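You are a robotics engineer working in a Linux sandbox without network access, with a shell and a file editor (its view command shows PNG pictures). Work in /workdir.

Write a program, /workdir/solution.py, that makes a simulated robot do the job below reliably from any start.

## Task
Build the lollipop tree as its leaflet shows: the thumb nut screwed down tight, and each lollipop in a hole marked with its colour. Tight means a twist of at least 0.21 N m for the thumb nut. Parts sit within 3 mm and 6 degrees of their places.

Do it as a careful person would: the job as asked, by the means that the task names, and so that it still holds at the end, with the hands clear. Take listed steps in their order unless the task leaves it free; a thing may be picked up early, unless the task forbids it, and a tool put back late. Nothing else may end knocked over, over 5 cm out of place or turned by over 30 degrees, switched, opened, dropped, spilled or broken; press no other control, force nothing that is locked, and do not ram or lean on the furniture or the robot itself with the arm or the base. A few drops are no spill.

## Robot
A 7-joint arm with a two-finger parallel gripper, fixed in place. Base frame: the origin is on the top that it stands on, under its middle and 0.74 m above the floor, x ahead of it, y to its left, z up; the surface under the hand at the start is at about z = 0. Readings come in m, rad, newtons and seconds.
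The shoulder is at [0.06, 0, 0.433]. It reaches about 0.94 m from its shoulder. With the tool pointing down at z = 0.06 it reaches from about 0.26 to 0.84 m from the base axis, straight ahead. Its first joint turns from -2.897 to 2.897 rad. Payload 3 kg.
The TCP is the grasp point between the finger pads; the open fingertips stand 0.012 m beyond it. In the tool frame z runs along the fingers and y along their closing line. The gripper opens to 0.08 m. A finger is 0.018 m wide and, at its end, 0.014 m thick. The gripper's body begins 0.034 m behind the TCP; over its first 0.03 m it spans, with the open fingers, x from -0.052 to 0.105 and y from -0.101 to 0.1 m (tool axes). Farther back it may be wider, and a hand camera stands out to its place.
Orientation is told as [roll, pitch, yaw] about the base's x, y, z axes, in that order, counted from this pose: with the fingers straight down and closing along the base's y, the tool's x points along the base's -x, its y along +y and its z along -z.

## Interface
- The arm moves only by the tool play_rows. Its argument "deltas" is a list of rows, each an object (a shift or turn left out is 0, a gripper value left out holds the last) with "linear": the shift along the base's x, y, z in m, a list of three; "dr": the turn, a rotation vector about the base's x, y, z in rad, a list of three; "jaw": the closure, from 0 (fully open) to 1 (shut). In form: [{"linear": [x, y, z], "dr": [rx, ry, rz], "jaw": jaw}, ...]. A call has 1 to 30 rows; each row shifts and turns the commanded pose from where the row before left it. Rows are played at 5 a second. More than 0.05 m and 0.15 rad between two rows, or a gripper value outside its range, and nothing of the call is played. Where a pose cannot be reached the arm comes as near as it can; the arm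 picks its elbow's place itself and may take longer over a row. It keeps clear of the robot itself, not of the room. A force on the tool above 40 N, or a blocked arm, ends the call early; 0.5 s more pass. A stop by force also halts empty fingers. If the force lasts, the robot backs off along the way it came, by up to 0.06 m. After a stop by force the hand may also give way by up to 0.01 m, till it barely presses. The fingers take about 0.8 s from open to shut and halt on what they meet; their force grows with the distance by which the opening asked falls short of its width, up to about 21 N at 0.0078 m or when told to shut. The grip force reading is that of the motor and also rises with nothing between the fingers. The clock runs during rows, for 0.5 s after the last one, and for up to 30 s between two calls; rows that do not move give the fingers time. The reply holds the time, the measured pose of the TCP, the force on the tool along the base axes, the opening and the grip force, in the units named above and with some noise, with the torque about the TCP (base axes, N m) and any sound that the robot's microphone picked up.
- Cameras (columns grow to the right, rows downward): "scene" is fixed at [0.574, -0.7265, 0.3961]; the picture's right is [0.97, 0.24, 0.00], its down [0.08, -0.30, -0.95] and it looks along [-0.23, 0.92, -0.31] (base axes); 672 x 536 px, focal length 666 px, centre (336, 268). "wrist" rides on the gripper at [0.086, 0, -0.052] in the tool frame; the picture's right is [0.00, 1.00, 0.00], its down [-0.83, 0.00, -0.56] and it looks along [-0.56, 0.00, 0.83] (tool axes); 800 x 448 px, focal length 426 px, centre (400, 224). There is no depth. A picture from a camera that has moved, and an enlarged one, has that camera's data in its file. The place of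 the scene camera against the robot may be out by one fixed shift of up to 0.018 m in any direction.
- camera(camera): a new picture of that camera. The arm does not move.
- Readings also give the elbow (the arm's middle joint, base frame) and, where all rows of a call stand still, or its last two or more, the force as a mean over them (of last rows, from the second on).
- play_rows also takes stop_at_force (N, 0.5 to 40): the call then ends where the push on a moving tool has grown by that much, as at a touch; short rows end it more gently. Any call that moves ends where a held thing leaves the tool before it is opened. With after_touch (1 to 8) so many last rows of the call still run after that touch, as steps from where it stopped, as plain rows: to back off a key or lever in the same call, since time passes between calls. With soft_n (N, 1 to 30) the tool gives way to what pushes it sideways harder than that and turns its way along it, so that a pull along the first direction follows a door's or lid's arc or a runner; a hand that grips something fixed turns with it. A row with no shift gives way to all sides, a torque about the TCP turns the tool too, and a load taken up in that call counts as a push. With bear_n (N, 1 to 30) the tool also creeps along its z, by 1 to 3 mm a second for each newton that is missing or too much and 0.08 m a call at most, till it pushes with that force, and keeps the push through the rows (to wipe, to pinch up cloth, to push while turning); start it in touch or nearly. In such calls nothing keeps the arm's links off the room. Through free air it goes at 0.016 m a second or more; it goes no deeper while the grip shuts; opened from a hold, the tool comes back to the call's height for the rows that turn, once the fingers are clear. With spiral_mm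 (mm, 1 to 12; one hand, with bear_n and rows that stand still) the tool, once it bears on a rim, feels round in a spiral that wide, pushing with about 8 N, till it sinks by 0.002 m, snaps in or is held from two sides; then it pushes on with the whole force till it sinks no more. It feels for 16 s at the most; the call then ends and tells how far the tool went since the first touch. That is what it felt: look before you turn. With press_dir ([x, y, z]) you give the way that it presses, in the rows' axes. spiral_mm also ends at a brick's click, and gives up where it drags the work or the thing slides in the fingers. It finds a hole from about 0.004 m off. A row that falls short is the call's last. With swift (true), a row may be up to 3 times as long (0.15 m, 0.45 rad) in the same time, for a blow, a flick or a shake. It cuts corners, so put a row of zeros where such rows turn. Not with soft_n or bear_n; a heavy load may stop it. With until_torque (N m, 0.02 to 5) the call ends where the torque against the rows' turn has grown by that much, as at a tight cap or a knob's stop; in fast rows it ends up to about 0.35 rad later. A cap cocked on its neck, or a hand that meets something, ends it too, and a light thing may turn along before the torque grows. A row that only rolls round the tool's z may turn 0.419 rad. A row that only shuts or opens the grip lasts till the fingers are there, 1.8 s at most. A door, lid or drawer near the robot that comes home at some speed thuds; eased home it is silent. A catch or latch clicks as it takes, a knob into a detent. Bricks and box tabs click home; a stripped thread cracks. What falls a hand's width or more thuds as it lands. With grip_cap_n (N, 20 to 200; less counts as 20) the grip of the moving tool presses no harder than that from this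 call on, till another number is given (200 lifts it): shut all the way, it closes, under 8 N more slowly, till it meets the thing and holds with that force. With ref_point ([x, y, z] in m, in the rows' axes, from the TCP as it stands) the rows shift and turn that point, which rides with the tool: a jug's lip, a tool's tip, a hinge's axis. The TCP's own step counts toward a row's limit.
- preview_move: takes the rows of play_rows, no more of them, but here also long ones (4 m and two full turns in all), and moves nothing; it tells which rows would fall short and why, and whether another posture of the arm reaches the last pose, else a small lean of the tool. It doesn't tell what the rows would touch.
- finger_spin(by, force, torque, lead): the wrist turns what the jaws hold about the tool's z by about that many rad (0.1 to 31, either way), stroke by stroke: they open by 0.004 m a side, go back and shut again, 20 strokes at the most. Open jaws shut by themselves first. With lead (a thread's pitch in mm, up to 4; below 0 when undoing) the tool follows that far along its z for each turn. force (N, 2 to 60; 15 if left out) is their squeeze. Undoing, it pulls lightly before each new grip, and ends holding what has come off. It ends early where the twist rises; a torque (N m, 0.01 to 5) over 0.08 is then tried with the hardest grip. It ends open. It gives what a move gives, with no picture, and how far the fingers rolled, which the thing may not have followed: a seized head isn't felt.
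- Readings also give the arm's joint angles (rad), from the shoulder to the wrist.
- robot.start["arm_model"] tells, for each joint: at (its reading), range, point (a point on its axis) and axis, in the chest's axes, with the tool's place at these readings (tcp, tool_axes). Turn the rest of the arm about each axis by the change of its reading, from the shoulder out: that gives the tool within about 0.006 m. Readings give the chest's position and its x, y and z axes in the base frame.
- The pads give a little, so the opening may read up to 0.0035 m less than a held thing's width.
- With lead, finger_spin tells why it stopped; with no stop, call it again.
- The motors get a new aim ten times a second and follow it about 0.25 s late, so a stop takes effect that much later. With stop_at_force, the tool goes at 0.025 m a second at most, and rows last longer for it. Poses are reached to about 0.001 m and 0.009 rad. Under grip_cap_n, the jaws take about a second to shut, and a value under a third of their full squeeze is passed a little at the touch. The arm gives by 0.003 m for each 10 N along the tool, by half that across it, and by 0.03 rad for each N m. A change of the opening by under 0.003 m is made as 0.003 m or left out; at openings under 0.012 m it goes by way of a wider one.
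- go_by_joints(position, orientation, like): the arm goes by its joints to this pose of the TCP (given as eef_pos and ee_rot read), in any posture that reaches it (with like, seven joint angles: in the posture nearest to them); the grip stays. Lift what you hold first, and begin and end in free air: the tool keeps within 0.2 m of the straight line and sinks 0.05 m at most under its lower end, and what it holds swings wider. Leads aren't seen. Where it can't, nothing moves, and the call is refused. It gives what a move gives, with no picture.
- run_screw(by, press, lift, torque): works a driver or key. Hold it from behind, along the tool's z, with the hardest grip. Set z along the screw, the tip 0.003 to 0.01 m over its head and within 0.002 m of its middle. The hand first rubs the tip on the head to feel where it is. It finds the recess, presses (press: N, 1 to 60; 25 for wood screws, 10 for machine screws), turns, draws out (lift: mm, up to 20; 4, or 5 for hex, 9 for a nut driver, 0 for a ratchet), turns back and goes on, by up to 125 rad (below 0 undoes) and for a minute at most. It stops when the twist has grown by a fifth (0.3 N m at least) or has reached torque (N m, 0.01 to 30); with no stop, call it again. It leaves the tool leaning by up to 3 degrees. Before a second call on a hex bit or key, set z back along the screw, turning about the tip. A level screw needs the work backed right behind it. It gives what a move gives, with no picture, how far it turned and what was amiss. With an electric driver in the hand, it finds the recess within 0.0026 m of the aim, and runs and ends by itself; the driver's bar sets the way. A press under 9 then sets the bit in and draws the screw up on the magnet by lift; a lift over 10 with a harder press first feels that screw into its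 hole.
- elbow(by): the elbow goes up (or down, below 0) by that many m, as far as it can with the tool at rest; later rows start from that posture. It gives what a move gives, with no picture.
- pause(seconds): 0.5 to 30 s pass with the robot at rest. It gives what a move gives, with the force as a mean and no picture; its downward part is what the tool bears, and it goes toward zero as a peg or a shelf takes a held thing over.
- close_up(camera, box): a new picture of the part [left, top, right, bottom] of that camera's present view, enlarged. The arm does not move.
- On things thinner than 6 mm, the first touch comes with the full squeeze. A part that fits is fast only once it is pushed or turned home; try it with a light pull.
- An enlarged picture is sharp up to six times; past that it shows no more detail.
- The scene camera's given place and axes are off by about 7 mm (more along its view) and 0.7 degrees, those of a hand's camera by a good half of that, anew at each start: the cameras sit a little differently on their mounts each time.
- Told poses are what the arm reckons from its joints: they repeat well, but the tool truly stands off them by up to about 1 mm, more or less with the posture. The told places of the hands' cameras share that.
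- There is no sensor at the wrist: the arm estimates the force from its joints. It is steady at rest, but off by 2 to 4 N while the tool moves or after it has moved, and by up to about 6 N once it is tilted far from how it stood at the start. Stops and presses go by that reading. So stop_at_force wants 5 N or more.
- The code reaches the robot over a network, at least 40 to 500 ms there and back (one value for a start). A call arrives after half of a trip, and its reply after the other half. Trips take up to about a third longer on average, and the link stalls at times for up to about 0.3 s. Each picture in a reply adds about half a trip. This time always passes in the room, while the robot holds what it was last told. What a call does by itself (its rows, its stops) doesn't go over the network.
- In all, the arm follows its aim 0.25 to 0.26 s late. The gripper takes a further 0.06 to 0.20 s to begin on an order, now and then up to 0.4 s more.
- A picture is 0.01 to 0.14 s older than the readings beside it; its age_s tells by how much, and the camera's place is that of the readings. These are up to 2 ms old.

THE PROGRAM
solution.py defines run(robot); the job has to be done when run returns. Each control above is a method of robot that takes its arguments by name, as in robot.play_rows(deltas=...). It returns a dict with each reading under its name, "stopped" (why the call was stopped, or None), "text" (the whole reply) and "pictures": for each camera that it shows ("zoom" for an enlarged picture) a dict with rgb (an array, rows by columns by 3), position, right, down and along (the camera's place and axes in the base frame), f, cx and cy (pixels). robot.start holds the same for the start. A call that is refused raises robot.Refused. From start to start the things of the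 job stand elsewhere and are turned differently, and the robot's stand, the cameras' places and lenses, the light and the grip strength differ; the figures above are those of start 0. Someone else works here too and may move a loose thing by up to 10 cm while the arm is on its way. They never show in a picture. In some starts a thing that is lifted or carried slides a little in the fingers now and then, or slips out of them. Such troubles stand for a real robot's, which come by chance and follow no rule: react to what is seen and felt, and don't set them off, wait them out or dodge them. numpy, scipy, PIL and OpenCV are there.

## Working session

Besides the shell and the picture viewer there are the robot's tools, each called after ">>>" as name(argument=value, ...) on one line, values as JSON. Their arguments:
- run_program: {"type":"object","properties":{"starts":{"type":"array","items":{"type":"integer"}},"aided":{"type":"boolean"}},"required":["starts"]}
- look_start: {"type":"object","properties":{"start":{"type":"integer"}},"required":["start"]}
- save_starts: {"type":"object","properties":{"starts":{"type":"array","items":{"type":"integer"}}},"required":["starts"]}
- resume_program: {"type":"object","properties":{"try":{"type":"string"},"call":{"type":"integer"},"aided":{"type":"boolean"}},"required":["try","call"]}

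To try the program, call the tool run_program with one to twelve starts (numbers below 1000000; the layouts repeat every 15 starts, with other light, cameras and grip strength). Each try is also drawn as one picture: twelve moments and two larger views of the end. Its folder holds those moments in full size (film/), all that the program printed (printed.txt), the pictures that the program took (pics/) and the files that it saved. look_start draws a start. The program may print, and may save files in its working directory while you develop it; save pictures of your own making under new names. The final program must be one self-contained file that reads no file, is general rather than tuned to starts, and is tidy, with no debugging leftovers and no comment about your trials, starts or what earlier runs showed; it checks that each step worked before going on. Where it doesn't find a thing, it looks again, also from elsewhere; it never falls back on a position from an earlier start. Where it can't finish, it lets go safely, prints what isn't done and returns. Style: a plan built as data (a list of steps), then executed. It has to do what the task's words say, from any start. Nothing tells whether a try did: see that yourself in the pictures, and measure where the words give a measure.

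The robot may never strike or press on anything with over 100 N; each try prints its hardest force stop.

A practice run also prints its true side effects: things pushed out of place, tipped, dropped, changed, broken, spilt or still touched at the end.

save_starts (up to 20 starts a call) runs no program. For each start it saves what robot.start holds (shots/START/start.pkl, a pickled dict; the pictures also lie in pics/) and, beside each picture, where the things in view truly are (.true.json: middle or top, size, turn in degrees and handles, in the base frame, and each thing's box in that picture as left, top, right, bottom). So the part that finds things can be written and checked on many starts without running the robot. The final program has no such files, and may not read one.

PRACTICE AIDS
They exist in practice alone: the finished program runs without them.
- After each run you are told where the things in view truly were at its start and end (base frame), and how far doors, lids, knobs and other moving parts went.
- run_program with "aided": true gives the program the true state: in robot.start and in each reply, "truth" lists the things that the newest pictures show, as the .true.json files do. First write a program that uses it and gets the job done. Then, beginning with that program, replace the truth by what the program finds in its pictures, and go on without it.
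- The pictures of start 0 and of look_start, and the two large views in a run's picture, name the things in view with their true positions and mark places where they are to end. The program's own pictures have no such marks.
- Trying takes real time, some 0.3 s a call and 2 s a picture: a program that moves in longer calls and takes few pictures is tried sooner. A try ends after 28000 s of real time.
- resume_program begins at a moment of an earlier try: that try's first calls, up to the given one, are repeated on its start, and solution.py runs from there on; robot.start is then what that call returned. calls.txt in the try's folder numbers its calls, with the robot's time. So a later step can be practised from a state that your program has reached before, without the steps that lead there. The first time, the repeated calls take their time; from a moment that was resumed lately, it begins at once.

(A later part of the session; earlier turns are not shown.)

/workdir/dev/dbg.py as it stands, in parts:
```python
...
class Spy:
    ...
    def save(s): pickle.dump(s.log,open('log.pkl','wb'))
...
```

```bash
cd /workdir; cat src/g_bench.py src/i_hand.py src/c_robot.py
```

```text
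# ---------------------------------------------------------------- the bench: what is known, and looking again

BUSY_SPACE = Shape([span((-2, 2), (-2, 2), (0, 0.2))])
OVERVIEW = ((-0.3, -0.36), (-0.3, -0.06), (0.03, -0.1), (0.36, -0.06), (0.36, -0.36), (0.03, -0.36))
INVENTORY = {"foot": 1, "nut": 1, "red": 4, "yellow": 4, "green": 4, **dict.fromkeys([*TIERS, *BLOCK_WIDTHS], 1)}


def camera_axes(azimuth, tilt, roll):
    """Axes of a camera that looks down, leaning by tilt so that it looks toward azimuth."""
    return rz(azimuth) @ ry(-tilt) @ rz(roll - azimuth) @ DOWN


class Bench:
    """The things on the table and in the hand, as last seen."""

    def __init__(self, robot):
        self.arm = Arm(robot)
        self.camera = Camera(robot.start["pictures"]["wrist"], self.arm.place, self.arm.axes)
        self.leaflet, self.things, self.surveys = None, [], 0
        self.held, self.holds = None, None  # the thing in the hand, in the tool's frame, and the kind of its hold
        self.way_out = None  # the places by which the hand gets clear from where it is
        self.setbacks = []  # the visits that did not work out
        self.cleared_at = self.handy_at = None  # where the foot stood when it had room round it, and was within reach
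        self.known = self.checked = self.post_measured = self.screwed_down = self.nut_tight = False

    def named(self, name):
        return [thing for thing in self.things if thing.name == name]

    def find(self, name):
        if not self.named(name):
            raise Trouble(f"the {name} was not found")
        return self.named(name)[0]

    def room(self, *without):
        fixtures = leaflet_shape(*self.leaflet) if self.leaflet else Shape()
        return sum((thing.shape() for thing in self.things if thing not in without), fixtures)

    def on_post(self, thing):
        return any(norm((thing.place - foot.place)[:2]) < 0.006 for foot in self.named("foot"))

    def mounted(self, name):
        return any(self.on_post(tier) and abs(tier.place[2] - tier.kind.seat) < 0.003 for tier in self.named(name))

    def holes(self, colour):
        return [(tier, k) for name in TIERS if self.mounted(name) for tier in self.named(name)
                for k, (mark, _) in enumerate(tier.holes()) if mark == colour]

    def planted(self, colour):
        """For each hole of the colour, the lollipop that stands in it, or None."""
        return [next((lollipop for lollipop in self.named(colour) if seated_in(tier.holes()[k][1], lollipop)), None)
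                for tier, k in self.holes(colour)]

    def loose(self, *colours):
        return [lollipop for colour in colours for lollipop in self.named(colour) if lollipop not in self.planted(colour)]

    def travel(self, goal):
        """Goes to a posture; as far as the ends allow, it keeps out of where things could have been moved to."""
        arm, room, ends = self.arm, self.room(), np.array([self.arm.q, goal])
        load = None if self.held is None else self.held.shape().balls
        berths = [BUSY_SPACE] + [thing.shape().widened(margin) for thing in self.things
                                 if isinstance(thing, (Foot, Tier)) for margin in (0.1, 0.05)]
        berths = [berth for berth in berths if clearance(berth, ends, arm.gap, load).min() > 0.005]
        route = (berths and find_route(sum(berths, room), *ends, arm.gap, load)) or find_route(room, *ends, arm.gap, load)
        if route is None:
            raise NoWay("there is no free way")
        for q in route:
            arm.go(q)

    def picture(self):
        picture = self.arm.call("camera", camera="wrist")["pictures"]["wrist"]
        return View(self.camera, picture, (self.arm.place, self.arm.axes), self.arm.gap)

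    def zoom(self, view, points):
        """An enlarged picture of the part of the present view that holds the points."""
        pixels = view.project(points)
        half = np.maximum((np.ptp(pixels, axis=0) / view.size).max() / 2, 1 / 12).clip(0, 0.5) * view.size
        middle = np.clip((pixels.min(0) + pixels.max(0)) / 2, half, view.size - half)
        box = [int(v) for v in np.concatenate([middle - half, middle + half])]
        picture = self.arm.call("close_up", camera="wrist", box=box)["pictures"]["zoom"]
        return View(self.camera, picture, view.reading, view.gap)

    def look_at(self, target, distance, azimuth, tilt, roll, cost):
        """Takes a picture of the target from the handiest of the given sides, with the hand above everything."""
        room, axes = self.room() + BUSY_SPACE, camera_axes(azimuth, tilt, roll)
        places, tools = self.camera.hand_poses(target - np.reshape(distance, (-1, 1)) * axes[..., 2], axes)
        free = hand_clearance((room + OWN_BODY).around(target, 0.7, 0.1), places, tools, self.arm.gap) > 0.015
        order = np.argsort(np.where(free, cost, np.inf))[:min(200, free.sum())]
        q, effort = best_postures(room, places[order], tools[order], self.arm.q)
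        for k in np.argsort(effort + cost[order])[:min(4, np.isfinite(effort).sum())]:
            with suppress(NoWay):
                self.travel(q[k])
                return self.picture()
        raise NoWay("there is no free place to look from")

    def look_around(self):
        """Turns the hand on the spot, high over the table, until the leaflet is found."""
        arm, views = self.arm, []
        out = bearing(arm.place - SHOULDER)
        for reach, height in ((0.4, 0.46), (0.36, 0.56)):
            arm.move(at_height(SHOULDER + reach * heading(out), height), step=0.045)
            for wrist in (1.9, 0.63, -0.63, -1.9, -3.14):
                arm.go(np.append(arm.q[:6], wrist))
                views.append(self.picture())
            self.camera.balance_on(views)
            with suppress(Trouble):
                self.leaflet = find_leaflet(views)
                return views
        raise Trouble("the leaflet was not found")

    def overview(self, slant):
        """Pictures that cover the table in front of the leaflet, from straight above or slanting toward the robot."""
        place, yaw = self.leaflet
        azimuth, tilt, roll = grid(rad(np.arange(0, 360, 45)), rad([0, 10, 20, 30, 40]), yaw + rad(np.arange(0, 360, 30)))
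        azimuth, tilt, roll = (a[(tilt > 0) | (azimuth == 0)] for a in (azimuth, tilt, roll))
        views, spots = [], [place + rz(yaw) @ (across, ahead, 0) for across, ahead in OVERVIEW]
        nearest = np.argmin(norm(np.array(spots) - self.arm.place)) if self.surveys else 0
        treetop = [foot.place + 0.1 * UP for foot in self.named("foot") if self.screwed_down]
        for target in spots[nearest:] + spots[:nearest] + treetop:
            sight = camera_axes(azimuth, tilt, roll)[..., 2]
            wanted = np.sin(slant) * heading(bearing(-target) + self.surveys % 3 - 1) - np.cos(slant) * UP
            cost = 2 * norm(sight - wanted) + 0.6 * np.abs(np.cos(roll - yaw)) + STAND.hides(target - 0.44 * sight, target)
            with suppress(NoWay):
                views.append(self.look_at(target, 0.44, azimuth, tilt, roll, cost))
        return views

    def survey(self):
        """Finds all things afresh; while any is missing, looks from other sides too."""
        views = [] if self.leaflet else self.look_around()
        for slant in rad([0, 35]):
            views += self.overview(slant)
            if not views:
                raise Trouble("the bench could not be looked at")
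            if not self.surveys:
                self.leaflet = calibrate_on_bench(self.camera, views, self.leaflet)
                self.arm.set_level(self.camera.level)
            self.surveys += 1
            self.things = find_things(views, self.leaflet, self.screwed_down)
            if all(len(self.named(name)) == count for name, count in INVENTORY.items()):
                return

    def inspect_nut(self, nut):
        """Looks at the loose nut from three sides, and notes how it lies."""
        azimuth, tilt, roll = grid(spins(30), rad([20, 35]), spins(30))
        eyes = nut.middle - 0.39 * camera_axes(azimuth, tilt, roll)[..., 2]
        cost, views = 5.0 * (self.room(nut) + STAND).hides(eyes, nut.middle) - 4 * tilt, []
        for side in bearing(nut.place) + rad([-120, 0, 120]):
            with suppress(NoWay):
                view = self.look_at(nut.middle, 0.39, azimuth, tilt, roll, cost + 1.5 * np.abs(wrap(azimuth - side)))
                views.append(self.zoom(view, nut.middle + circle(0.03)))
        if views:
            seen = find_lean(views, nut)
            nut.place, nut.axes = seen.place, seen.axes

    def look_again(self, thing, view, freedoms=None, reaches=NEAR):
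        """The thing as the view shows it now; as it was where the view cannot tell."""
        room = self.room(thing).around(thing.place, 0.4) + STAND
        close = isinstance(thing, Lollipop) and view.depth(thing.place) < 0.25
        model = thing.taken_as(WholeLollipop) if close else thing
        freedoms = freedoms or model.slides
        fitted = fit(model, [view], freedoms, reaches, (0.004, 0.06))
        found, due = support(fitted, view, room)
        if isinstance(thing, Tier) and found > 0.2 * due:
            fitted = fit(fitted.taken_as(GlossyTier), [view], freedoms, FINE, (0.002, 0.03))
            found, due = support(fitted, view, room)
        if due < 16:
            return thing
        if found < 0.5 * due:
            raise Trouble(f"the {thing.title} is not where it was")
        return fitted.taken_as(type(thing))

    def follow_tree(self, tier, view):
        """Measures a mounted tier, and moves the whole tree along with it."""
        fitted = self.look_again(tier, view, UPRIGHT, WIDE[1:])
        if abs(fitted.place[2] - tier.kind.seat) > 0.004:
            raise Trouble(f"the {tier.name} is not in its seat")
        turn = rz(fitted.yaw - tier.yaw)
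        shift = at_height(fitted.place - turn @ tier.place, 0)
        for thing in self.things:
            if thing.name == "foot" or (thing.place[2] > 0.03 and norm((thing.place - fitted.place)[:2]) < 0.095):
                thing.place, thing.axes = shift + turn @ thing.place, turn @ thing.axes
        return fitted


# ---------------------------------------------------------------- taking and leaving things

EMPTY_GAP = 0.0012


def need(visit, what):
    if visit is None:
        raise NoWay(f"there is no way to {what}")
    return visit


@contextmanager
def trying(bench, visit):
    """Notes the visit as a setback if it ends in trouble, so that another one is chosen next time."""
    try:
        yield
    except Trouble:
        bench.setbacks.append(visit)
        raise


def come_in(bench, way, place, axes, short=0.0):
    """Feels its way in from the end of a way to a pose, or to a little short of it."""
    arm, bench.way_out = bench.arm, place + way.shifts
    goal = place + short * unit(way.shifts[1])
    for _ in range(2):
        corners = bench.way_out[1:1 + present_leg(bench)][::-1]
        if not arm.move(np.vstack([corners, goal]), axes, stop_at_force=8) or norm(arm.place - goal) < 0.003:
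            return
    raise Trouble("the hand met something on its way in")


def present_leg(bench):
    away, lengths = norm(bench.way_out - bench.arm.place), norm(np.diff(bench.way_out, axis=0))
    return int(np.argmin(away[:-1] + away[1:] - lengths))


def withdraw(bench, **options):
    if bench.way_out is not None:
        if bench.arm.move(bench.way_out[1 + present_leg(bench):], step=0.02, **options):
            raise Trouble("the hand was stopped on its way out")
        bench.way_out = None


def approach(bench, visit):
    """Brings the open fingers round a thing after a last look at it, and returns the thing as seen."""
    bench.arm.grip(visit.gap)
    bench.travel(visit.empty.q)
    seen = bench.look_again(visit.thing, bench.picture())
    come_in(bench, visit.empty, *tool_poses(seen.place, seen.axes, visit.held.place, visit.held.axes))
    return seen


def take(bench, visit):
    with trying(bench, visit):
        arm, seen = bench.arm, approach(bench, visit)
        arm.grip(0)
        if arm.gap < EMPTY_GAP or abs(arm.gap - visit.holds.width) > 0.004:
            arm.grip(visit.gap)
            raise Trouble(f"the fingers did not get the {seen.title}")
        held = seen.seen_from(arm.place, arm.axes)
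        bench.held, bench.holds = held.shifted((visit.held.place - held.place) * (0, 1, 0)), visit.holds
        bench.things.remove(visit.thing)
        bench.way_out = arm.aim[0] + visit.loaded.shifts
        withdraw(bench, **({"stop_at_force": 10} if isinstance(seen, (Tier, Nut)) and bench.on_post(seen) else {}))
        check_hold(bench)


def check_hold(bench):
    if bench.arm.gap < max(EMPTY_GAP, bench.holds.width - 0.005):
        raise Trouble(f"the {bench.held.title} slipped in the fingers")


def travel_to(bench, offers, what):
    """Carries the held thing to the start of the way in of the first visit that it can get to, and returns that."""
    for visit in islice(offers, 4):
        with suppress(NoWay):
            bench.travel(visit.loaded.q)
            return visit
    raise NoWay(f"there is no way to {what}")


def carry(bench, offers):
    visit = travel_to(bench, offers, f"fit the {bench.held.title}")
    check_hold(bench)
    bench.held = visit.held
    return visit


def press_down(bench, place, step, force):
    """Goes down to a little below the place or to a touch, and tells how far above the place the tool stopped."""
    arm = bench.arm
    arm.move(at_height(arm.aim[0], place[2] - 0.006), step=step, stop_at_force=force)
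    check_hold(bench)
    return arm.place[2] - place[2]


def let_go(bench, visit, thing):
    bench.arm.grip(visit.gap)
    bench.held = None
    bench.things.append(thing)
    bench.way_out = bench.arm.aim[0] + visit.empty.shifts
    withdraw(bench)


def put_down(bench):
    """Puts the held thing on a free part of the table, and returns it."""
    visit = travel_to(bench, layings(bench, bench.held, bench.holds), f"put the {bench.held.title} down")
    with suppress(Trouble):
        come_in(bench, visit.loaded, visit.place, visit.axes)
    thing = bench.held.moved(visit.place, visit.axes) if isinstance(bench.held, Tier) else visit.thing
    if isinstance(thing, Lollipop):
        thing = replace(thing, place=at_height(thing.place, HEAD_HEIGHT))
    let_go(bench, visit, thing)
    return thing


def shift(bench, visit):
    """Moves a thing to where it is easy to take."""
    take(bench, visit)
    thing = put_down(bench)
    seen = bench.look_again(thing, bench.picture(), reaches=WIDE)
    thing.place, thing.axes = seen.place, seen.axes
    if isinstance(thing, Nut):
        bench.inspect_nut(thing)


def pick_of_neighbour(bench, things):
    """A visit by which a lollipop that keeps the hand from one of the things can be shifted, or None."""
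    loose = bench.loose(*LOLLIPOP_COLOURS)
    for thing in things:
        visit = pick_for_shifting(bench, thing, bench.room(thing, *loose), 0.001)
        if visit:
            places = visit.place + np.vstack([np.linspace(0, way.shifts[1], 6) for way in (visit.empty, visit.loaded)])
            poses, load = (places, np.broadcast_to(visit.axes, (12, 3, 3))), visit.held.shape().balls
            gaps = {other: min(hand_clearance(other.shape(), *poses, visit.gap).min(),
                               (other.shape().distance(carried(*poses, load[:, :3])) - load[:, 3]).min())
                    for other in loose if other is not thing}
            for other in sorted((other for other in gaps if gaps[other] < 0.02), key=gaps.get):
                pick = pick_for_shifting(bench, other, bench.room(other), 0.0005)
                if pick:
                    return pick
    return None


def make_room_for(bench, things):
    """Shifts one of the things, or a lollipop that is in their way, to where it is easy to take."""
    def pick_of_one(least, *ignored):
        return cheapest(pick_for_shifting(bench, thing, bench.room(thing, *ignored), least) for thing in things)

    shift(bench, need(pick_of_one(0.0015) or pick_of_neighbour(bench, things) or pick_of_one(-0.0005)
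                      or pick_of_one(-0.0005, *bench.loose(*LOLLIPOP_COLOURS)), f"take the {things[0].title}"))


def empty_hand(bench):
    """Backs the hand out and puts down what it holds; what sticks on the post is let go there."""
    arm = bench.arm
    if bench.held is not None and bench.on_post(bench.held.moved(arm.place, arm.axes)):
        try:
            withdraw(bench, stop_at_force=10)
        except Trouble:
            arm.grip(bench.holds.gaps[-1])
            bench.held = None
    with suppress(Trouble):
        withdraw(bench)
    bench.way_out = None
    if bench.held is not None and arm.gap > EMPTY_GAP and not isinstance(bench.held, Foot):
        with suppress(NoWay):
            put_down(bench)
    abandon(bench)


def take_stock(bench):
    """Gets the hand clear and empty, and looks at everything."""
    arm = bench.arm
    empty_hand(bench)
    for rise in (0.16, 0.1, 0.05) if arm.place[2] < 0.2 else ():
        path = track(arm.q, [arm.place + rise * UP], arm.axes)
        gaps = None if path is None else clearance(bench.room(), path, arm.gap)
        if path is not None and gaps.min() > min(gaps[0], 0.01) - 0.001:
            arm.move(arm.aim[0] + rise * UP)
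            break
    bench.survey()
    for nut in bench.named("nut"):
        if not bench.on_post(nut):
            bench.inspect_nut(nut)
    bench.known, bench.checked, bench.post_measured = True, True, False


def abandon(bench):
    """Sets down what is still in the hand, straight below, and lifts the hand clear."""
    arm, held, bench.held = bench.arm, bench.held, None
    if held is not None and arm.gap > EMPTY_GAP:
        arm.move(at_height(arm.aim[0], 0.0), stop_at_force=6)
        arm.grip(bench.holds.gaps[0])
        arm.move(arm.aim[0] + 0.15 * UP)


# ---------------------------------------------------------------- driving the robot

OPEN_GAP = 0.08


def floats(values):
    return [float(v) for v in values]


class Arm:
    """The robot, with its readings and its commanded pose kept track of; heights count from the table."""

    def __init__(self, robot):
        self.robot, self.level = robot, 0.0
        self.note(robot.start)
        self.aim = self.place, self.axes

    def note(self, reply):
        self.place = reply["eef_pos"] + self.level * UP
        self.axes = Rotation.from_euler("xyz", reply["ee_rot"]).as_matrix() @ DOWN
        self.q, self.gap = np.array(reply["joint angles"]), reply["finger_gap"]

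    def set_level(self, level):
        rise, self.level = (level - self.level) * UP, level
        self.place, self.aim = self.place + rise, (self.aim[0] + rise, self.aim[1])

    def call(self, control, **arguments):
        try:
            reply = getattr(self.robot, control)(**arguments)
        except self.robot.Refused as refusal:
            raise Trouble(f"{control} was refused: {refusal}") from None
        if "eef_pos" in reply:
            self.note(reply)
        return reply

    def play(self, rows, **options):
        """Plays rows, and tells whether they were cut short."""
        reply = self.call("play_rows", deltas=rows, **options)
        for row in rows:
            self.aim = self.aim[0] + row.get("linear", 0), turned(row.get("dr", (0, 0, 0))) @ self.aim[1]
        cut = reply["stopped"] is not None or "out of reach" in reply["text"]
        if cut or "bear_n" in options:
            self.aim = self.place, self.axes
        return cut

    def move(self, places, axes=None, step=0.025, **options):
        """Straight legs through the places, turning on the first; tells whether they were cut short."""
        rows, turn = [], np.zeros(3) if axes is None else turn_between(self.aim[1], axes)
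        for shift in np.diff(np.vstack([self.aim[0], places]), axis=0):
            count = int(max(norm(shift) / step, norm(turn) / 0.1)) + 1
            rows += [{"linear": floats(shift / count), "dr": floats(turn / count)}] * count
            turn = np.zeros(3)
        return any(self.play(rows[k:k + 30], **options) for k in range(0, len(rows), 30))

    def grip(self, gap):
        self.play([{"jaw": float(np.clip(1 - gap / OPEN_GAP, 0, 1))}])

    def go(self, goal):
        """A straight move of the joints, made in shorter legs where a long one is refused."""
        place, axes = tool_pose(goal)
        length = np.abs(goal - self.q).max()
        if length < 1.4:
            try:
                reply = self.call("go_by_joints", position=floats(place), like=floats(goal),
                                  orientation=floats(Rotation.from_matrix(axes @ DOWN).as_euler("xyz")))
            except Trouble:
                if length < 0.3:
                    if self.move(place + self.level * UP, axes):
                        raise
                    return
            else:
                if reply["stopped"] is not None:
                    self.aim = self.place, self.axes
                    raise Trouble("the arm was stopped on its way")
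                self.aim = place + self.level * UP, axes
                return
        for q in np.linspace(self.q, goal, max(2, int(length / 1.2) + 1) + 1)[1:]:
            self.go(q)
```

```bash
cd /workdir; cat src/h_plan.py
```

```text
# ---------------------------------------------------------------- planning to take and to leave things

HANDY_COST, SPINNING_REACH = 3.5, 0.33


@dataclass(frozen=True)
class Holds:
    """Ways to hold a thing: its places and axes in the tool's frame, and how much each is disliked."""
    places: np.ndarray
    axes: np.ndarray
    costs: np.ndarray
    width: float  # the opening that is read when it is held
    gaps: tuple  # openings for coming and going, the widest first

    def only(self, held):
        return replace(self, places=held.place[None], axes=held.axes[None], costs=np.zeros(1))


@dataclass
class Way:
    """Straight legs of the tool away from a pose, as the shifts to their corners, and the posture at their end."""
    shifts: np.ndarray
    q: np.ndarray


@dataclass(eq=False)
class Visit:
    """A pose in which the hand takes or leaves a thing, with its ways there when empty and when loaded."""
    thing: Thing
    holds: Holds
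    place: np.ndarray
    axes: np.ndarray
    gap: float
    empty: Way
    loaded: Way
    cost: float

    @property
    def held(self):
        return self.thing.seen_from(self.place, self.axes)


def first(found):
    return next(iter(found), None)


def tool_poses(places, axes, held_places, held_axes):
    """Where the tool is when a thing that it holds so stands so."""
    tools = axes @ np.swapaxes(held_axes, -1, -2)
    return places - (tools @ held_places[..., None])[..., 0], tools


def upright_holds(height, pitches, width, gaps):
    """Holds on a standing thing's axis at a height, with the hand leaning by the pitches, the first one liked best."""
    axes = np.swapaxes(ry(rad(pitches)) @ DOWN, 1, 2)
    return Holds(-height * axes[..., 2], axes, 2 * np.abs(rad(pitches) - rad(pitches[0])), width, gaps)


def tier_holds(kind, pitches=(57, 50, 64, 72, 40, 30)):
    return upright_holds(kind.height - 0.012, pitches, 2 * kind.hub + 0.0005, (0.06, 0.05))


def nut_holds(pitches=(0,)):
    return upright_holds(0.016, pitches, 0.0305, (0.052, 0.044, 0.039))


def turning_holds():
    """Holds on the nut's middle from any side of its axis; the nearer to its top, the better it can be stood up."""
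    pitch, k = grid(rad(np.arange(-170, 181, 10)), np.arange(3))
    axes, offsets = np.swapaxes(ry(pitch) @ DOWN, 1, 2), np.array([(0, 0, 0.002), (-0.003, 0, 0.004), (0.003, 0, 0.004)])
    return replace(nut_holds(), places=offsets[k] - NUT_MIDDLE * axes[..., 2], axes=axes,
                   costs=3 * np.abs(pitch) + 0.3 * (k > 0))


def lying(colour, middle, way):
    """A lollipop that lies on the table with its stick pointing that way."""
    slope = np.arccos((STICK_RADIUS - HEAD_HEIGHT) / STICK_REACH)
    return Lollipop(colour, middle + HEAD_HEIGHT * UP - 0.034 * heading(way), rz(way) @ ry(slope))


def candidates(things, holds, turns):
    """Tool poses for every thing, hold and turn about the thing's axis, with the thing's and the hold's number."""
    t, h, turn = grid(np.arange(len(things)), np.arange(len(holds.costs)), turns)
    places, axes = (np.array([getattr(thing, key) for thing in things]) for key in ("place", "axes"))
    return *tool_poses(places[t], axes[t] @ rz(turn), holds.places[h], holds.axes[h]), t, h


def lollipop_holds(pitches, skews, offsets, stations, width, gaps):
    """Holds by the stick's angles from the fingers, the grasped point's offset and its station along the stick."""
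    pitch, skew, k, station = grid(rad(pitches), rad(skews), np.arange(len(offsets)), stations)
    axes, offset = ry(pitch) @ rx(skew), np.array(offsets)[k]
    costs = 1.5 * np.abs(skew) + (norm(offset * (1.5, 0, 1)) / 0.009) ** 2 + 10 * (station - stations[0])
    holds = Holds(offset - station[:, None] * axes[..., 2], axes, costs, width, gaps)
    shape = Lollipop("", np.zeros(3), np.eye(3)).shape()
    hands = tool_poses(np.zeros(3), np.eye(3), holds.places, axes)
    free = (hand_clearance(shape, *hands, width + 0.003) > -0.001) & (hand_clearance(shape, *hands, gaps[-1]) > 0.0005)
    heights = hand_height(*candidates([lying("", np.zeros(3), 0.0)], holds, spins(15))[:2], gaps[-1])
    free &= heights.reshape(len(costs), -1).max(1) > -0.006
    return Holds(holds.places[free], axes[free], costs[free], width, gaps)


POST_HOLDS = upright_holds(0.128, (0, 15, 30), POST_SIDE, (0.04,))
HEAD_OFFSETS = (0, 0, 0), (0, 0, 0.003), (-0.003, 0, 0.005), (0, 0, 0.007)
HEAD_GRIP = 0.0256, (0.042, 0.036, 0.032)
PLAIN_HOLDS = lollipop_holds([39, 29, 49], [0], HEAD_OFFSETS[2:3], [0.0], *HEAD_GRIP)
PLANTING_HOLDS = lollipop_holds(np.arange(24, 57, 5.0), np.arange(-24, 25, 12), HEAD_OFFSETS, [0.0], *HEAD_GRIP)
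SHIFTING_HOLDS = (
    lollipop_holds(np.arange(-165, 180, 15), np.arange(-45, 46, 15), HEAD_OFFSETS[1:], [0.0], *HEAD_GRIP),
    lollipop_holds(np.arange(-165, 180, 15), [-75, -65, -55, -45, 45, 55, 65, 75],
                   [(x, 0, z) for x in (-0.0055, -0.003, 0, 0.003, 0.0055) for z in (0.005, 0.0075, 0.009)],
                   [0.0], *HEAD_GRIP),
    lollipop_holds(np.r_[-150:-29:15, 30:151:15], [0], [(0, 0, z) for z in (0.003, 0.006, 0.0075, 0.009)],
                   [0.04, 0.05, 0.06, 0.068], 0.003, (0.022, 0.013)),
)


def fitting_holds(camera, thing):
    """The holds with which a thing is built in; of a lollipop the camera has to see the whole stick."""
    if not isinstance(thing, Lollipop):
        return tier_holds(thing.kind) if isinstance(thing, Tier) else nut_holds()
    border = camera.border(PLANTING_HOLDS.places + STICK_REACH * PLANTING_HOLDS.axes[..., 2])
    costs = PLANTING_HOLDS.costs + np.where(border > 25, np.maximum(0, 1 - border / 80) ** 2, np.inf)
    return replace(PLANTING_HOLDS, costs=costs)


def shifting_holds(thing):
    """The families of holds with which a thing can be moved over the table."""
    if isinstance(thing, Lollipop):
        return SHIFTING_HOLDS
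    if isinstance(thing, Tier):
        return [tier_holds(thing.kind, (30, 0, 15, 45, 60, 72))]
    return [nut_holds((0, 15, 30, 45, -15, -30)) if thing.upright else turning_holds()]


def rate_poses(room, places, axes, costs, gap, least, near=None, most=2000):
    """The costs of tool poses with tightness and awkwardness added (infinite: impossible), and their postures."""
    height, postures = hand_height(places, axes, gap), np.zeros((len(places), 7))
    costs = costs + np.where(height > 0.0003, 0.6 * np.maximum(0, 1 - height / 0.003) ** 2, np.inf)
    k = np.flatnonzero(np.isfinite(costs))
    if len(k):
        middle = places[k].mean(0)
        gaps = hand_clearance((room + OWN_BODY).around(middle, 0.21 + norm(places[k] - middle).max()),
                              places[k], axes[k], gap)
        costs[k] += np.where(gaps > least, 2 * np.maximum(0, 1 - gaps / 0.012) ** 2, np.inf)
    order = np.argsort(costs)[:np.isfinite(costs).sum()]
    costs[order[most:]] = np.inf
    for k in np.array_split(order[:most], len(order[:most]) // 400 + 1):
        postures[k], effort = best_postures(room, places[k], axes[k], near)
        costs[k] += effort
    return costs, postures


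def likeness(places, axes, place, turn):
    """1 for tool poses that are the same as the given one, falling to 0 as they differ."""
    return np.exp(-(norm(places - place) / 0.03) ** 2 - 2 * (3 - (axes * turn).sum((1, 2))))


def legs_away(axes, loaded, rise):
    """Ways out from a pose, the plainest first."""
    back = -axes[:, 2]
    backing = [[0.07 * back], [0.07 * back, 0.07 * UP], [0.03 * back, 0.1 * UP], [0.13 * back]]
    rising = [[0.08 * UP], [0.15 * UP]]
    aside = [[length * heading(bearing(back) + turn), *then] for then in ([0.1 * UP], []) for length in (0.05, 0.12)
             for turn in rad([0, 45, -45, 90, -90, 135, -135, 180])]
    if rise:
        return [[rise * UP] + legs for legs in [[], [0.04 * UP]] + backing + rising + aside]
    return ((rising + backing if loaded else backing + rising)
            + [[start] + legs for legs in aside for start in (0.032 * UP, 0.008 * UP, 0.035 * back)])


def find_way(room, q, gap, load=None, rise=0.0):
    """A way out from a posture on which nothing gets tighter than it is there."""
    place, axes = tool_pose(q)
    near = (room + OWN_BODY).around(place, 0.45)

    def gaps_at(shifts):
        poses = place + shifts, np.broadcast_to(axes, (len(shifts), 3, 3))
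        found = np.minimum(hand_clearance(near, *poses, gap), 4 * hand_height(*poses, gap))
        return np.column_stack([found] + ([] if load is None else [load_clearance(near, *poses, load)]))

    needed = np.minimum(gaps_at(np.zeros((1, 3))), 0.005) - 0.001
    if rise:
        needed[:, 1:][needed[:, 1:] < 0] = -1  # what is threaded on or stuck in something
    for legs in legs_away(axes, load is not None, rise):
        corners = np.cumsum([np.zeros(3)] + legs, 0)
        between = np.vstack([np.linspace(a, b, int(norm(b - a) / 0.007) + 2) for a, b in zip(corners, corners[1:])])
        if gaps_at(corners[-1:]).min() > 0.016 and all((gaps_at(part) > needed).all() for part in (between[2::5], between)):
            path = track(q, place + corners[1:], axes)
            if (path is not None and np.min(arm_clearance(room, path)) > 0
                    and joint_room(path).min() > min(joint_room(q), 0.07) - 0.008):
                return Way(corners, path[-1])
    return None


def visits(bench, room, things, holds, turns, dislike=None, least=0.0015, rise=0.0):
    """Visits at which the hand holds one of the things where it stands or is to stand, the best first."""
    places, axes, t, h = candidates(things, holds, turns)
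    costs = holds.costs[h] + (0 if dislike is None else dislike(places, axes, t))
    for setback in bench.setbacks:
        costs = costs + 3 * likeness(places, axes, setback.place, setback.axes) + (norm(places - setback.place) < 0.02)
    costs, postures = rate_poses(room, places, axes, costs, holds.gaps[-1], least, bench.arm.q, most=600)
    for _ in range(10):
        k = costs.argmin()
        if np.isinf(costs[k]):
            return
        thing, pose = things[t[k]], (places[k:k + 1], axes[k:k + 1])
        rooms = [min(hand_clearance(room + OWN_BODY, *pose, gap)[0], 4 * hand_height(*pose, gap)[0], 0.004)
                 for gap in holds.gaps]
        gap = holds.gaps[np.argmax(np.array(rooms) > rooms[-1] - 0.0004)]
        load = thing.seen_from(places[k], axes[k]).shape().balls
        loaded = find_way(room, postures[k], holds.width, load, rise)
        empty = loaded and find_way(room + thing.shape(), postures[k], gap)
        if empty:
            yield Visit(thing, holds, places[k], axes[k], gap, empty, loaded, costs[k])
        costs += 2 * likeness(places, axes, places[k], axes[k])
        costs[k] = np.inf


def tiers_on(foot):
    return [Tier(name, at_height(foot.place, kind.seat), foot.axes) for name, kind in TIERS.items()]


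def grown_tree(foot):
    """The room that the tree will take when it is finished."""
    return sum((tier.shape() for tier in tiers_on(foot)),
               Shape(drums=[foot.drum(0.088, 0.06, 0.134), foot.drum(0.052, 0.1, 0.194)]))


def drawing_out(bench, thing):
    """How far a thing has to go straight up before it is free."""
    if isinstance(thing, Lollipop):
        return 0.045 * (thing.stick[2] < -0.95)
    return (STUD_TOP + 0.03 - thing.place[2]) * (thing.place[2] > 0.03 and bench.on_post(thing))


def picks(bench, room, thing, holds, least=0.0015, dislike=None):
    return visits(bench, room, [thing], holds, spins(10), dislike, least, drawing_out(bench, thing))


def fittings(bench, room, targets, holds, turns, dislike=None):
    return visits(bench, room, targets, holds, turns, dislike, 0.001, drawing_out(bench, targets[0]))


def fit_for(room, target, holds, turns):
    """The holds, each with the cost added of bringing the thing to its target with it."""
    places, axes, _, h = candidates([target], holds, turns)
    costs = rate_poses(room, places, axes, holds.costs[h], holds.gaps[-1], 0.003)[0]
    return replace(holds, costs=costs.reshape(len(holds.costs), -1).min(1))


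def resting_places(bench, thing):
    """Poses for the thing on free parts of the table from which it is easy to take again, and their costs."""
    place, yaw = bench.leaflet
    tall = sum(map(grown_tree, bench.named("foot")), leaflet_shape(place, yaw) + STAND)
    room = sum(map(grown_tree, bench.named("foot")), bench.room(thing))
    spots = np.column_stack(grid(np.arange(-0.42, 0.46, 0.025), np.arange(-0.46, -0.07, 0.025), [0]))
    spots = place + spots @ rz(yaw).T
    free = (room + STAND).distance(spots + HEAD_HEIGHT * UP) - thing.radius
    costs = (np.where(free > 0.005, 4 * np.maximum(0, 1 - free / 0.09) ** 2, np.inf) + 4 * np.abs(norm(spots) - 0.52)
             + 6 * np.maximum(0, 1 - tall.solid_distance(spots + 0.07 * UP) / 0.2) ** 2 + norm(spots - bench.arm.place))
    things, prices = [], []
    for _ in range(6):
        spot = spots[costs.argmin()]
        if isinstance(thing, Lollipop):
            things += [lying(thing.name, spot, way) for way in spins(30)]
        else:
            things += [replace(thing, place=spot, axes=np.eye(3))]
        prices += [costs.min()] * (len(things) - len(prices))
        costs[norm(spots - spot) < 0.1] = np.inf
    holds = PLAIN_HOLDS if isinstance(thing, Lollipop) else fitting_holds(bench.camera, thing)
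    places, axes, _, _ = candidates(things, holds, [np.pi] if isinstance(thing, Lollipop) else spins(30))
    retaking = rate_poses(room, places, axes, 0.0, holds.gaps[0], 0.008)[0].reshape(len(things), -1)
    return things, prices + np.minimum(np.sort(retaking)[:, 1], 6)


def ways_to_leave(thing):
    """Poses in which a thing may be let go on its resting place, each with how much it is disliked."""
    if isinstance(thing, Lollipop):
        return [(thing.shifted(lift * UP), 150 * lift) for lift in (0.001, 0.004, 0.008)]
    if isinstance(thing, Nut):
        return [(nut, 0.07 * lean) for lean in (0, 20, 60, 90, 105) for nut in thing.leaning([lean])]
    return [(thing, 0.0)]


def layings(bench, held, holds, places=None):
    """Visits at which the held thing can be put down."""
    ways = [(way, cost + dislike) for thing, cost in zip(*places or resting_places(bench, held))
            for way, dislike in ways_to_leave(thing)]
    things, costs = zip(*ways)
    return visits(bench, bench.room(), things, holds.only(held), spins(15),
                  lambda places, axes, t: np.array(costs)[t], least=0.005)


def standing_in(bench, colour):
    """A lollipop as it is to stand in each free hole of the colour, those nearest the robot first."""
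    holes = [tier.holes()[k][1] for (tier, k), taken in zip(bench.holes(colour), bench.planted(colour)) if not taken]
    return [standing(colour, hole) for hole in sorted(holes, key=norm)]


def plantings(bench, targets, holds):
    """Visits at which a lollipop is planted, liked less for a later target and where the tree hides the stick."""
    room = bench.room()

    def dislike(places, axes, t):
        eyes = places + axes @ bench.camera.seat + 0.025 * UP
        tips = np.array([target.tip + 0.025 * UP for target in targets])[t]
        lines = np.concatenate([np.linspace(tips + rise * UP, eyes, 12) for rise in (0.0, 0.015, 0.03)])
        return 2.0 * t + 2.5 * (room.around(targets[0].place, 0.35).distance(lines).min(0) < 0.004)

    return fittings(bench, room, targets, holds, spins(7.5), dislike)


def cheapest(found):
    return min(filter(None, found), key=lambda visit: visit.cost, default=None)


def pick_for_planting(bench, colour):
    """The best visit to a loose lollipop that gives a hold with which it can go into a hole, or None."""
    for target in standing_in(bench, colour):
        holds = fit_for(bench.room(), target, fitting_holds(bench.camera, target), spins(15))
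        spare = holds.costs.min()
        offers = [pick for lollipop in bench.loose(colour)
                  for pick in islice(picks(bench, bench.room(lollipop), lollipop, holds), 3) if pick.cost < spare + 4.5]
        for pick in sorted(offers, key=lambda pick: pick.cost):
            if first(plantings(bench, [target], holds.only(pick.held))):
                return pick
    return None


def pick_for_post(bench, thing, target, turns, dislike=None):
    """A visit to a tier or the nut that gives a hold with which it can go on the post, or None."""
    room, holds = bench.room(thing), fitting_holds(bench.camera, thing)
    return first(pick for pick in picks(bench, room, thing, fit_for(room, target, holds, spins(15)), dislike=dislike)
                 if first(fittings(bench, room, [target], holds.only(pick.held), turns)))


def pick_for_shifting(bench, thing, room, least):
    """A visit to the thing that gives a hold with which it can be laid down in a better place, or None."""
    found = [pick for holds in shifting_holds(thing) for pick in islice(picks(bench, room, thing, holds, least), 5)]
    places = resting_places(bench, thing) if found else None
    return first(pick for pick in sorted(found, key=lambda pick: pick.cost)
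                 if first(layings(bench, pick.held, pick.holds, places)))


def crowding(bench):
    """The parts so near the foot that the tree would keep the hand from them."""
    foot = bench.find("foot")
    parts = bench.loose(*LOLLIPOP_COLOURS) + bench.named("nut") + bench.named("small tier")
    room = bench.room(*parts, *bench.named("large tier")) + grown_tree(foot)
    return [part for part in parts if norm((part.place - foot.place)[:2]) < 0.22
            and not first(picks(bench, room, part, fitting_holds(bench.camera, part), 0.003))]


def site_cost(bench, foot):
    """How hard the hardest step of building on this foot would be; near the shoulder the nut is hard to spin."""
    tiers, worst = tiers_on(foot), HANDY_COST + (SPINNING_REACH - norm((foot.place - SHOULDER)[:2])) / 0.005
    room = sum((part.shape() for part in (foot, *tiers)), leaflet_shape(*bench.leaflet))
    for colour in LOLLIPOP_COLOURS:
        for hole in sorted((hole for tier in tiers for mark, hole in tier.holes() if mark == colour), key=norm):
            lollipop = standing(colour, hole)
            visit = first(fittings(bench, room, [lollipop], PLAIN_HOLDS, spins(15)))
            worst, room = max(worst, visit.cost if visit else 20.0), room + lollipop.shape()
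    return worst


def better_site(bench):
    """The foot slid clear of the robot's stand and the leaflet, if some hole is hard to reach where it is."""
    foot = bench.find("foot")
    now = site_cost(bench, foot)
    if now < HANDY_COST:
        return None
    reach, way = grid(np.arange(0, 0.15, 0.02), spins(15))
    paths = np.linspace(foot.place, foot.place + reach[:, None] * heading(way), 12)
    gaps = bench.room(foot).distance(paths + HEAD_HEIGHT * UP).min(0)
    from_stand, from_leaflet = (shape.solid_distance(paths[-1] + 0.08 * UP) for shape in (STAND, leaflet_shape(*bench.leaflet)))
    cramped = np.maximum(0, 0.3 - from_stand) ** 2 + 2 * np.maximum(0, 0.21 - from_leaflet) ** 2 + 0.05 * reach ** 2
    spot = paths[-1, np.where(gaps > min(gaps[0] - 0.001, FOOT_RADIUS + 0.008), cramped, np.inf).argmin()]
    costs = {Foot("foot", spot, rz(foot.yaw + turn)): abs(turn) for turn in rad([0, 15, -15, 30, -30, 45])}
    costs = {site: cost + site_cost(bench, site) for site, cost in costs.items()}
    return min(costs, key=costs.get) if min(costs.values()) < now - 1 else None
```

```bash
cd /workdir; cat dev/exp_pull.py; ls runs/030_start59/pics runs/030_start59; cat dev/trace_.py; cat dev/wrapper.py
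```

```text
import sys; sys.path.insert(0,'/workdir/dev')
import trace_ as T
import main as M
from main import *
def truth(b,pic=True):
    r=b.arm.robot.robot.camera(camera='wrist')
    return ' | '.join('%s %s y%s t%s'%(t['name'][:4],t['centre'],t['yaw'],t['tilt']) for t in r['truth'] if ('wide' in t['name'] or (t['name'].startswith('red') and t['centre'][2]>.03)))
def force(b): return np.round(b.arm.robot.robot.pause(seconds=.6)['ft_force'],1)
def script(robot):
    b=Bench(robot);arm=b.arm
    lol=[l for l in b.loose('red') if l.place[2]>.05][0];lol.axes=DOWN
    p=at_height(lol.place,.028)
    for az in rad([45,135,-45]):
        a,t,r=grid([az],rad([25,35]),spins(30));v=b.look_at(p,.39,a,t,r,-t);b.zoom(v,p+circle(.01))
    h=lollipop_holds([90,80,70,60],[0],[(0,0,0.003)],[0.045],0.003,(0.022,0.013))
    h=replace(h,costs=h.costs+0)
    v=first(picks(b,b.room(lol),lol,h,dislike=lambda pl,ax,t:6*np.abs(ax[:,:,1]@heading(rad(45)))));print('X',T.desc(v),v.axes[:,2])
    arm.grip(v.gap);b.travel(v.empty.q)
    come_in(b,v.empty,v.place,v.axes);print('X open',force(b),truth(b));b.zoom(b.picture(),p+circle(.01))
    arm.grip(0);print('X shut',arm.gap,force(b),truth(b))
    for k in range(3): print('X wait',arm.gap,force(b),truth(b))
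    for k in range(6):
        arm.move(arm.aim[0]+.002*UP,step=.001);print('X',k,arm.place,arm.gap,force(b),truth(b))
    for k in range(3): arm.robot.robot.pause(seconds=5);print('X wait',arm.gap,force(b),truth(b))
def run(robot):
    M.run=script;T.run(robot,resume=('026_start59',247))
runs/030_start59:
calls.txt
film
film.png
log.pkl
pics
printed.txt
solution.py
states.pkl

runs/030_start59/pics:
289_wrist.json
289_wrist.png
290_zoom.json
290_zoom.png
292_wrist.json
292_wrist.png
293_zoom.json
293_zoom.png
296_wrist.json
296_wrist.png
297_zoom.json
297_zoom.png
"""development wrapper: logs calls, prints steps, compares with the truth when aided"""
import sys,time,pickle,traceback,copy; sys.path.insert(0,'/workdir/dev')
import main as M
from main import *
np.set_printoptions(precision=4,suppress=True,linewidth=220)
def desc(v):
    h=v.held;return '%s %s c%.1f gap%d a%d f%d off%s legs%d/%d'%(v.thing.name,v.thing.place,v.cost,v.gap*1e3,np.degrees(np.arctan2(h.axes[0,2],h.axes[2,2])),np.degrees(np.arcsin(h.axes[1,2])),(h.place*1e3).round().astype(int),len(v.empty.shifts)-1,len(v.loaded.shifts)-1)
class Spy:
    def __init__(s,robot,limit):
        s.robot=robot;s.start=robot.start;s.Refused=robot.Refused;s.log=[('start',{},robot.start)];s.n=0;s.limit=limit;s.states=[]
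    def __getattr__(s,n):
        def f(**k):
            s.n+=1
            if s.n>s.limit: raise KeyboardInterrupt('call limit')
            try: r=getattr(s.robot,n)(**k)
            except s.Refused as e:
                print('   #',s.n,n,'REFUSED',e);s.log.append((n,k,str(e)));raise
            s.log.append((n,k,r))
            if 'eef_pos' in r:
                o={a:b for a,b in k.items() if a not in('deltas','like','position','orientation')}
                if 'deltas' in k:o['rows']=len(k['deltas']);o.update({'jaw':round(d['jaw'],2) for d in k['deltas'] if 'jaw' in d})
                extra=[l for l in r['text'].split('\n') if not l.startswith(('chest','elbow','joint','clock','eef_pos','ee_rot','ft_force','moment','finger_gap','grip_force','stops so far','mean force'))]
                print('   #',s.n,n,o,'t%.0f'%r['clock'],np.array(r['eef_pos']),'F',np.round(r['ft_force'],1),'g',r['finger_gap'],' | '.join(extra))
            else: print('   #',s.n,n)
            return r
        return f
def show(x):
    if isinstance(x,Visit): return desc(x)
    if isinstance(x,Lollipop): return '%s %s>%s'%(x.name,x.place,x.stick.round(3))
    if isinstance(x,Thing): return '%s %s yaw%.1f tilt%.1f'%(x.name,x.place,np.degrees(x.yaw),np.degrees(np.arccos(min(1,x.axes[2,2]))))
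    if isinstance(x,(str,float,np.floating,bool)): return str(x if not isinstance(x,(float,np.floating)) else round(float(x),4))
    if isinstance(x,np.ndarray) and x.size<8: return str(x)
    return ''
def hook(owner,name,spy,state=False):
    f=getattr(owner,name)
    def w(*a,**k):
        if state and spy.bench is not None:
            b=spy.bench;spy.states.append((spy.n,name,pickle.dumps({key:val for key,val in vars(b).items() if key!='arm'}|{'aim':b.arm.aim,'level':b.arm.level})))
        print('>',name,'@%d'%spy.n,*filter(None,map(show,(*a,*k.values()))));t0=time.process_time()
        r=f(*a,**k);dt=time.process_time()-t0
        if show(r) or dt>3: print('<',name,show(r),'%.1fs'%dt)
        if name=='find_held_lollipop': print('  votes',np.round(M.DEBUG[-2:],2))
        if name=='survey':
            for t in a[0].things: print('     ',show(t))
        return r
    setattr(owner,name,w)
NAMES='find_lean approach take carry press_down let_go put_down shift slide_foot make_room_for better_site measure_post find_post measure_held_tier feel_for_post put_tip_in spin_nut find_held_lollipop pick_for_planting abandon'.split()
def run(robot,limit=1500,resume=None):
    spy=Spy(robot,limit);spy.bench=None;out=sys.stdout;sys.stdout=open('trace.txt','w')
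    for n in NAMES:
        if hasattr(M,n): hook(M,n,spy)
    for n in ('survey','look_again','follow_tree','inspect_nut'): hook(Bench,n,spy)
    def stepper(step):
        def act(b):
            spy.states.append((spy.n,step.goal,pickle.dumps({key:val for key,val in vars(b).items() if key!='arm'}|{'aim':b.arm.aim,'level':b.arm.level})))
            print('=====',step.goal,'@%d'%spy.n);return step.act(b)
        return replace(step,act=act)
    M.PLAN[:]=[stepper(s) for s in M.PLAN]
    init=Bench.__init__
    def init2(b,r):
        spy.bench=b
        if resume is None: return init(b,r)
        import glob
        st=[x for x in pickle.load(open(glob.glob('/workdir/runs/'+resume[0])[0]+'/states.pkl','rb')) if x[0]==resume[1]][-1]
        d=pickle.loads(st[2]);b.arm=Arm(r);b.arm.set_level(d.pop('level'));b.arm.aim=d.pop('aim');vars(b).update(d);spy.n=resume[1]
    Bench.__init__=init2
    try: M.run(spy)
    except BaseException: traceback.print_exc(file=sys.stdout)
    finally:
        sys.stdout.close();sys.stdout=out;print(open('trace.txt').read().strip().split('\n')[-1][:300])
        pickle.dump(spy.log,open('log.pkl','wb'));pickle.dump(spy.states,open('states.pkl','wb'))
import sys; sys.path.insert(0,'/workdir/dev')
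import trace_ as T
def run(robot): T.run(robot,limit=1500)
```

```bash
cd /workdir; python3 -c "
from PIL import Image
ims=[Image.open('runs/030_start59/pics/%d_zoom.png'%n) for n in (290,293,297)]
print([i.size for i in ims])
W=sum(i.size[0] for i in ims[:2]);H=ims[0].size[1]*2
o=Image.new('RGB',(W,H))
for k,i in enumerate(ims): o.paste(i,((k%2)*ims[0].size[0],(k//2)*ims[0].size[1]))
o.save('dev/t.png')
"; ls shots | head -30; cat runs/030_start59/printed.txt | tail -5
```

```text
[(800, 448), (800, 448), (800, 448)]
0
1
10
11
12
13
14
2
3
4
5
6
7
8
9
                                                                                                              ~~~~~~^^^
  File "/workdir/dev/trace_.py", line 7, in desc
    h=v.held;return '%s %s c%.1f gap%d a%d f%d off%s legs%d/%d'%(v.thing.name,v.thing.place,v.cost,v.gap*1e3,np.degrees(np.arctan2(h.axes[0,2],h.axes[2,2])),np.degrees(np.arcsin(h.axes[1,2])),(h.place*1e3).round().astype(int),len(v.empty.shifts)-1,len(v.loaded.shifts)-1)
      ^^^^^^
AttributeError: 'NoneType' object has no attribute 'held'
```

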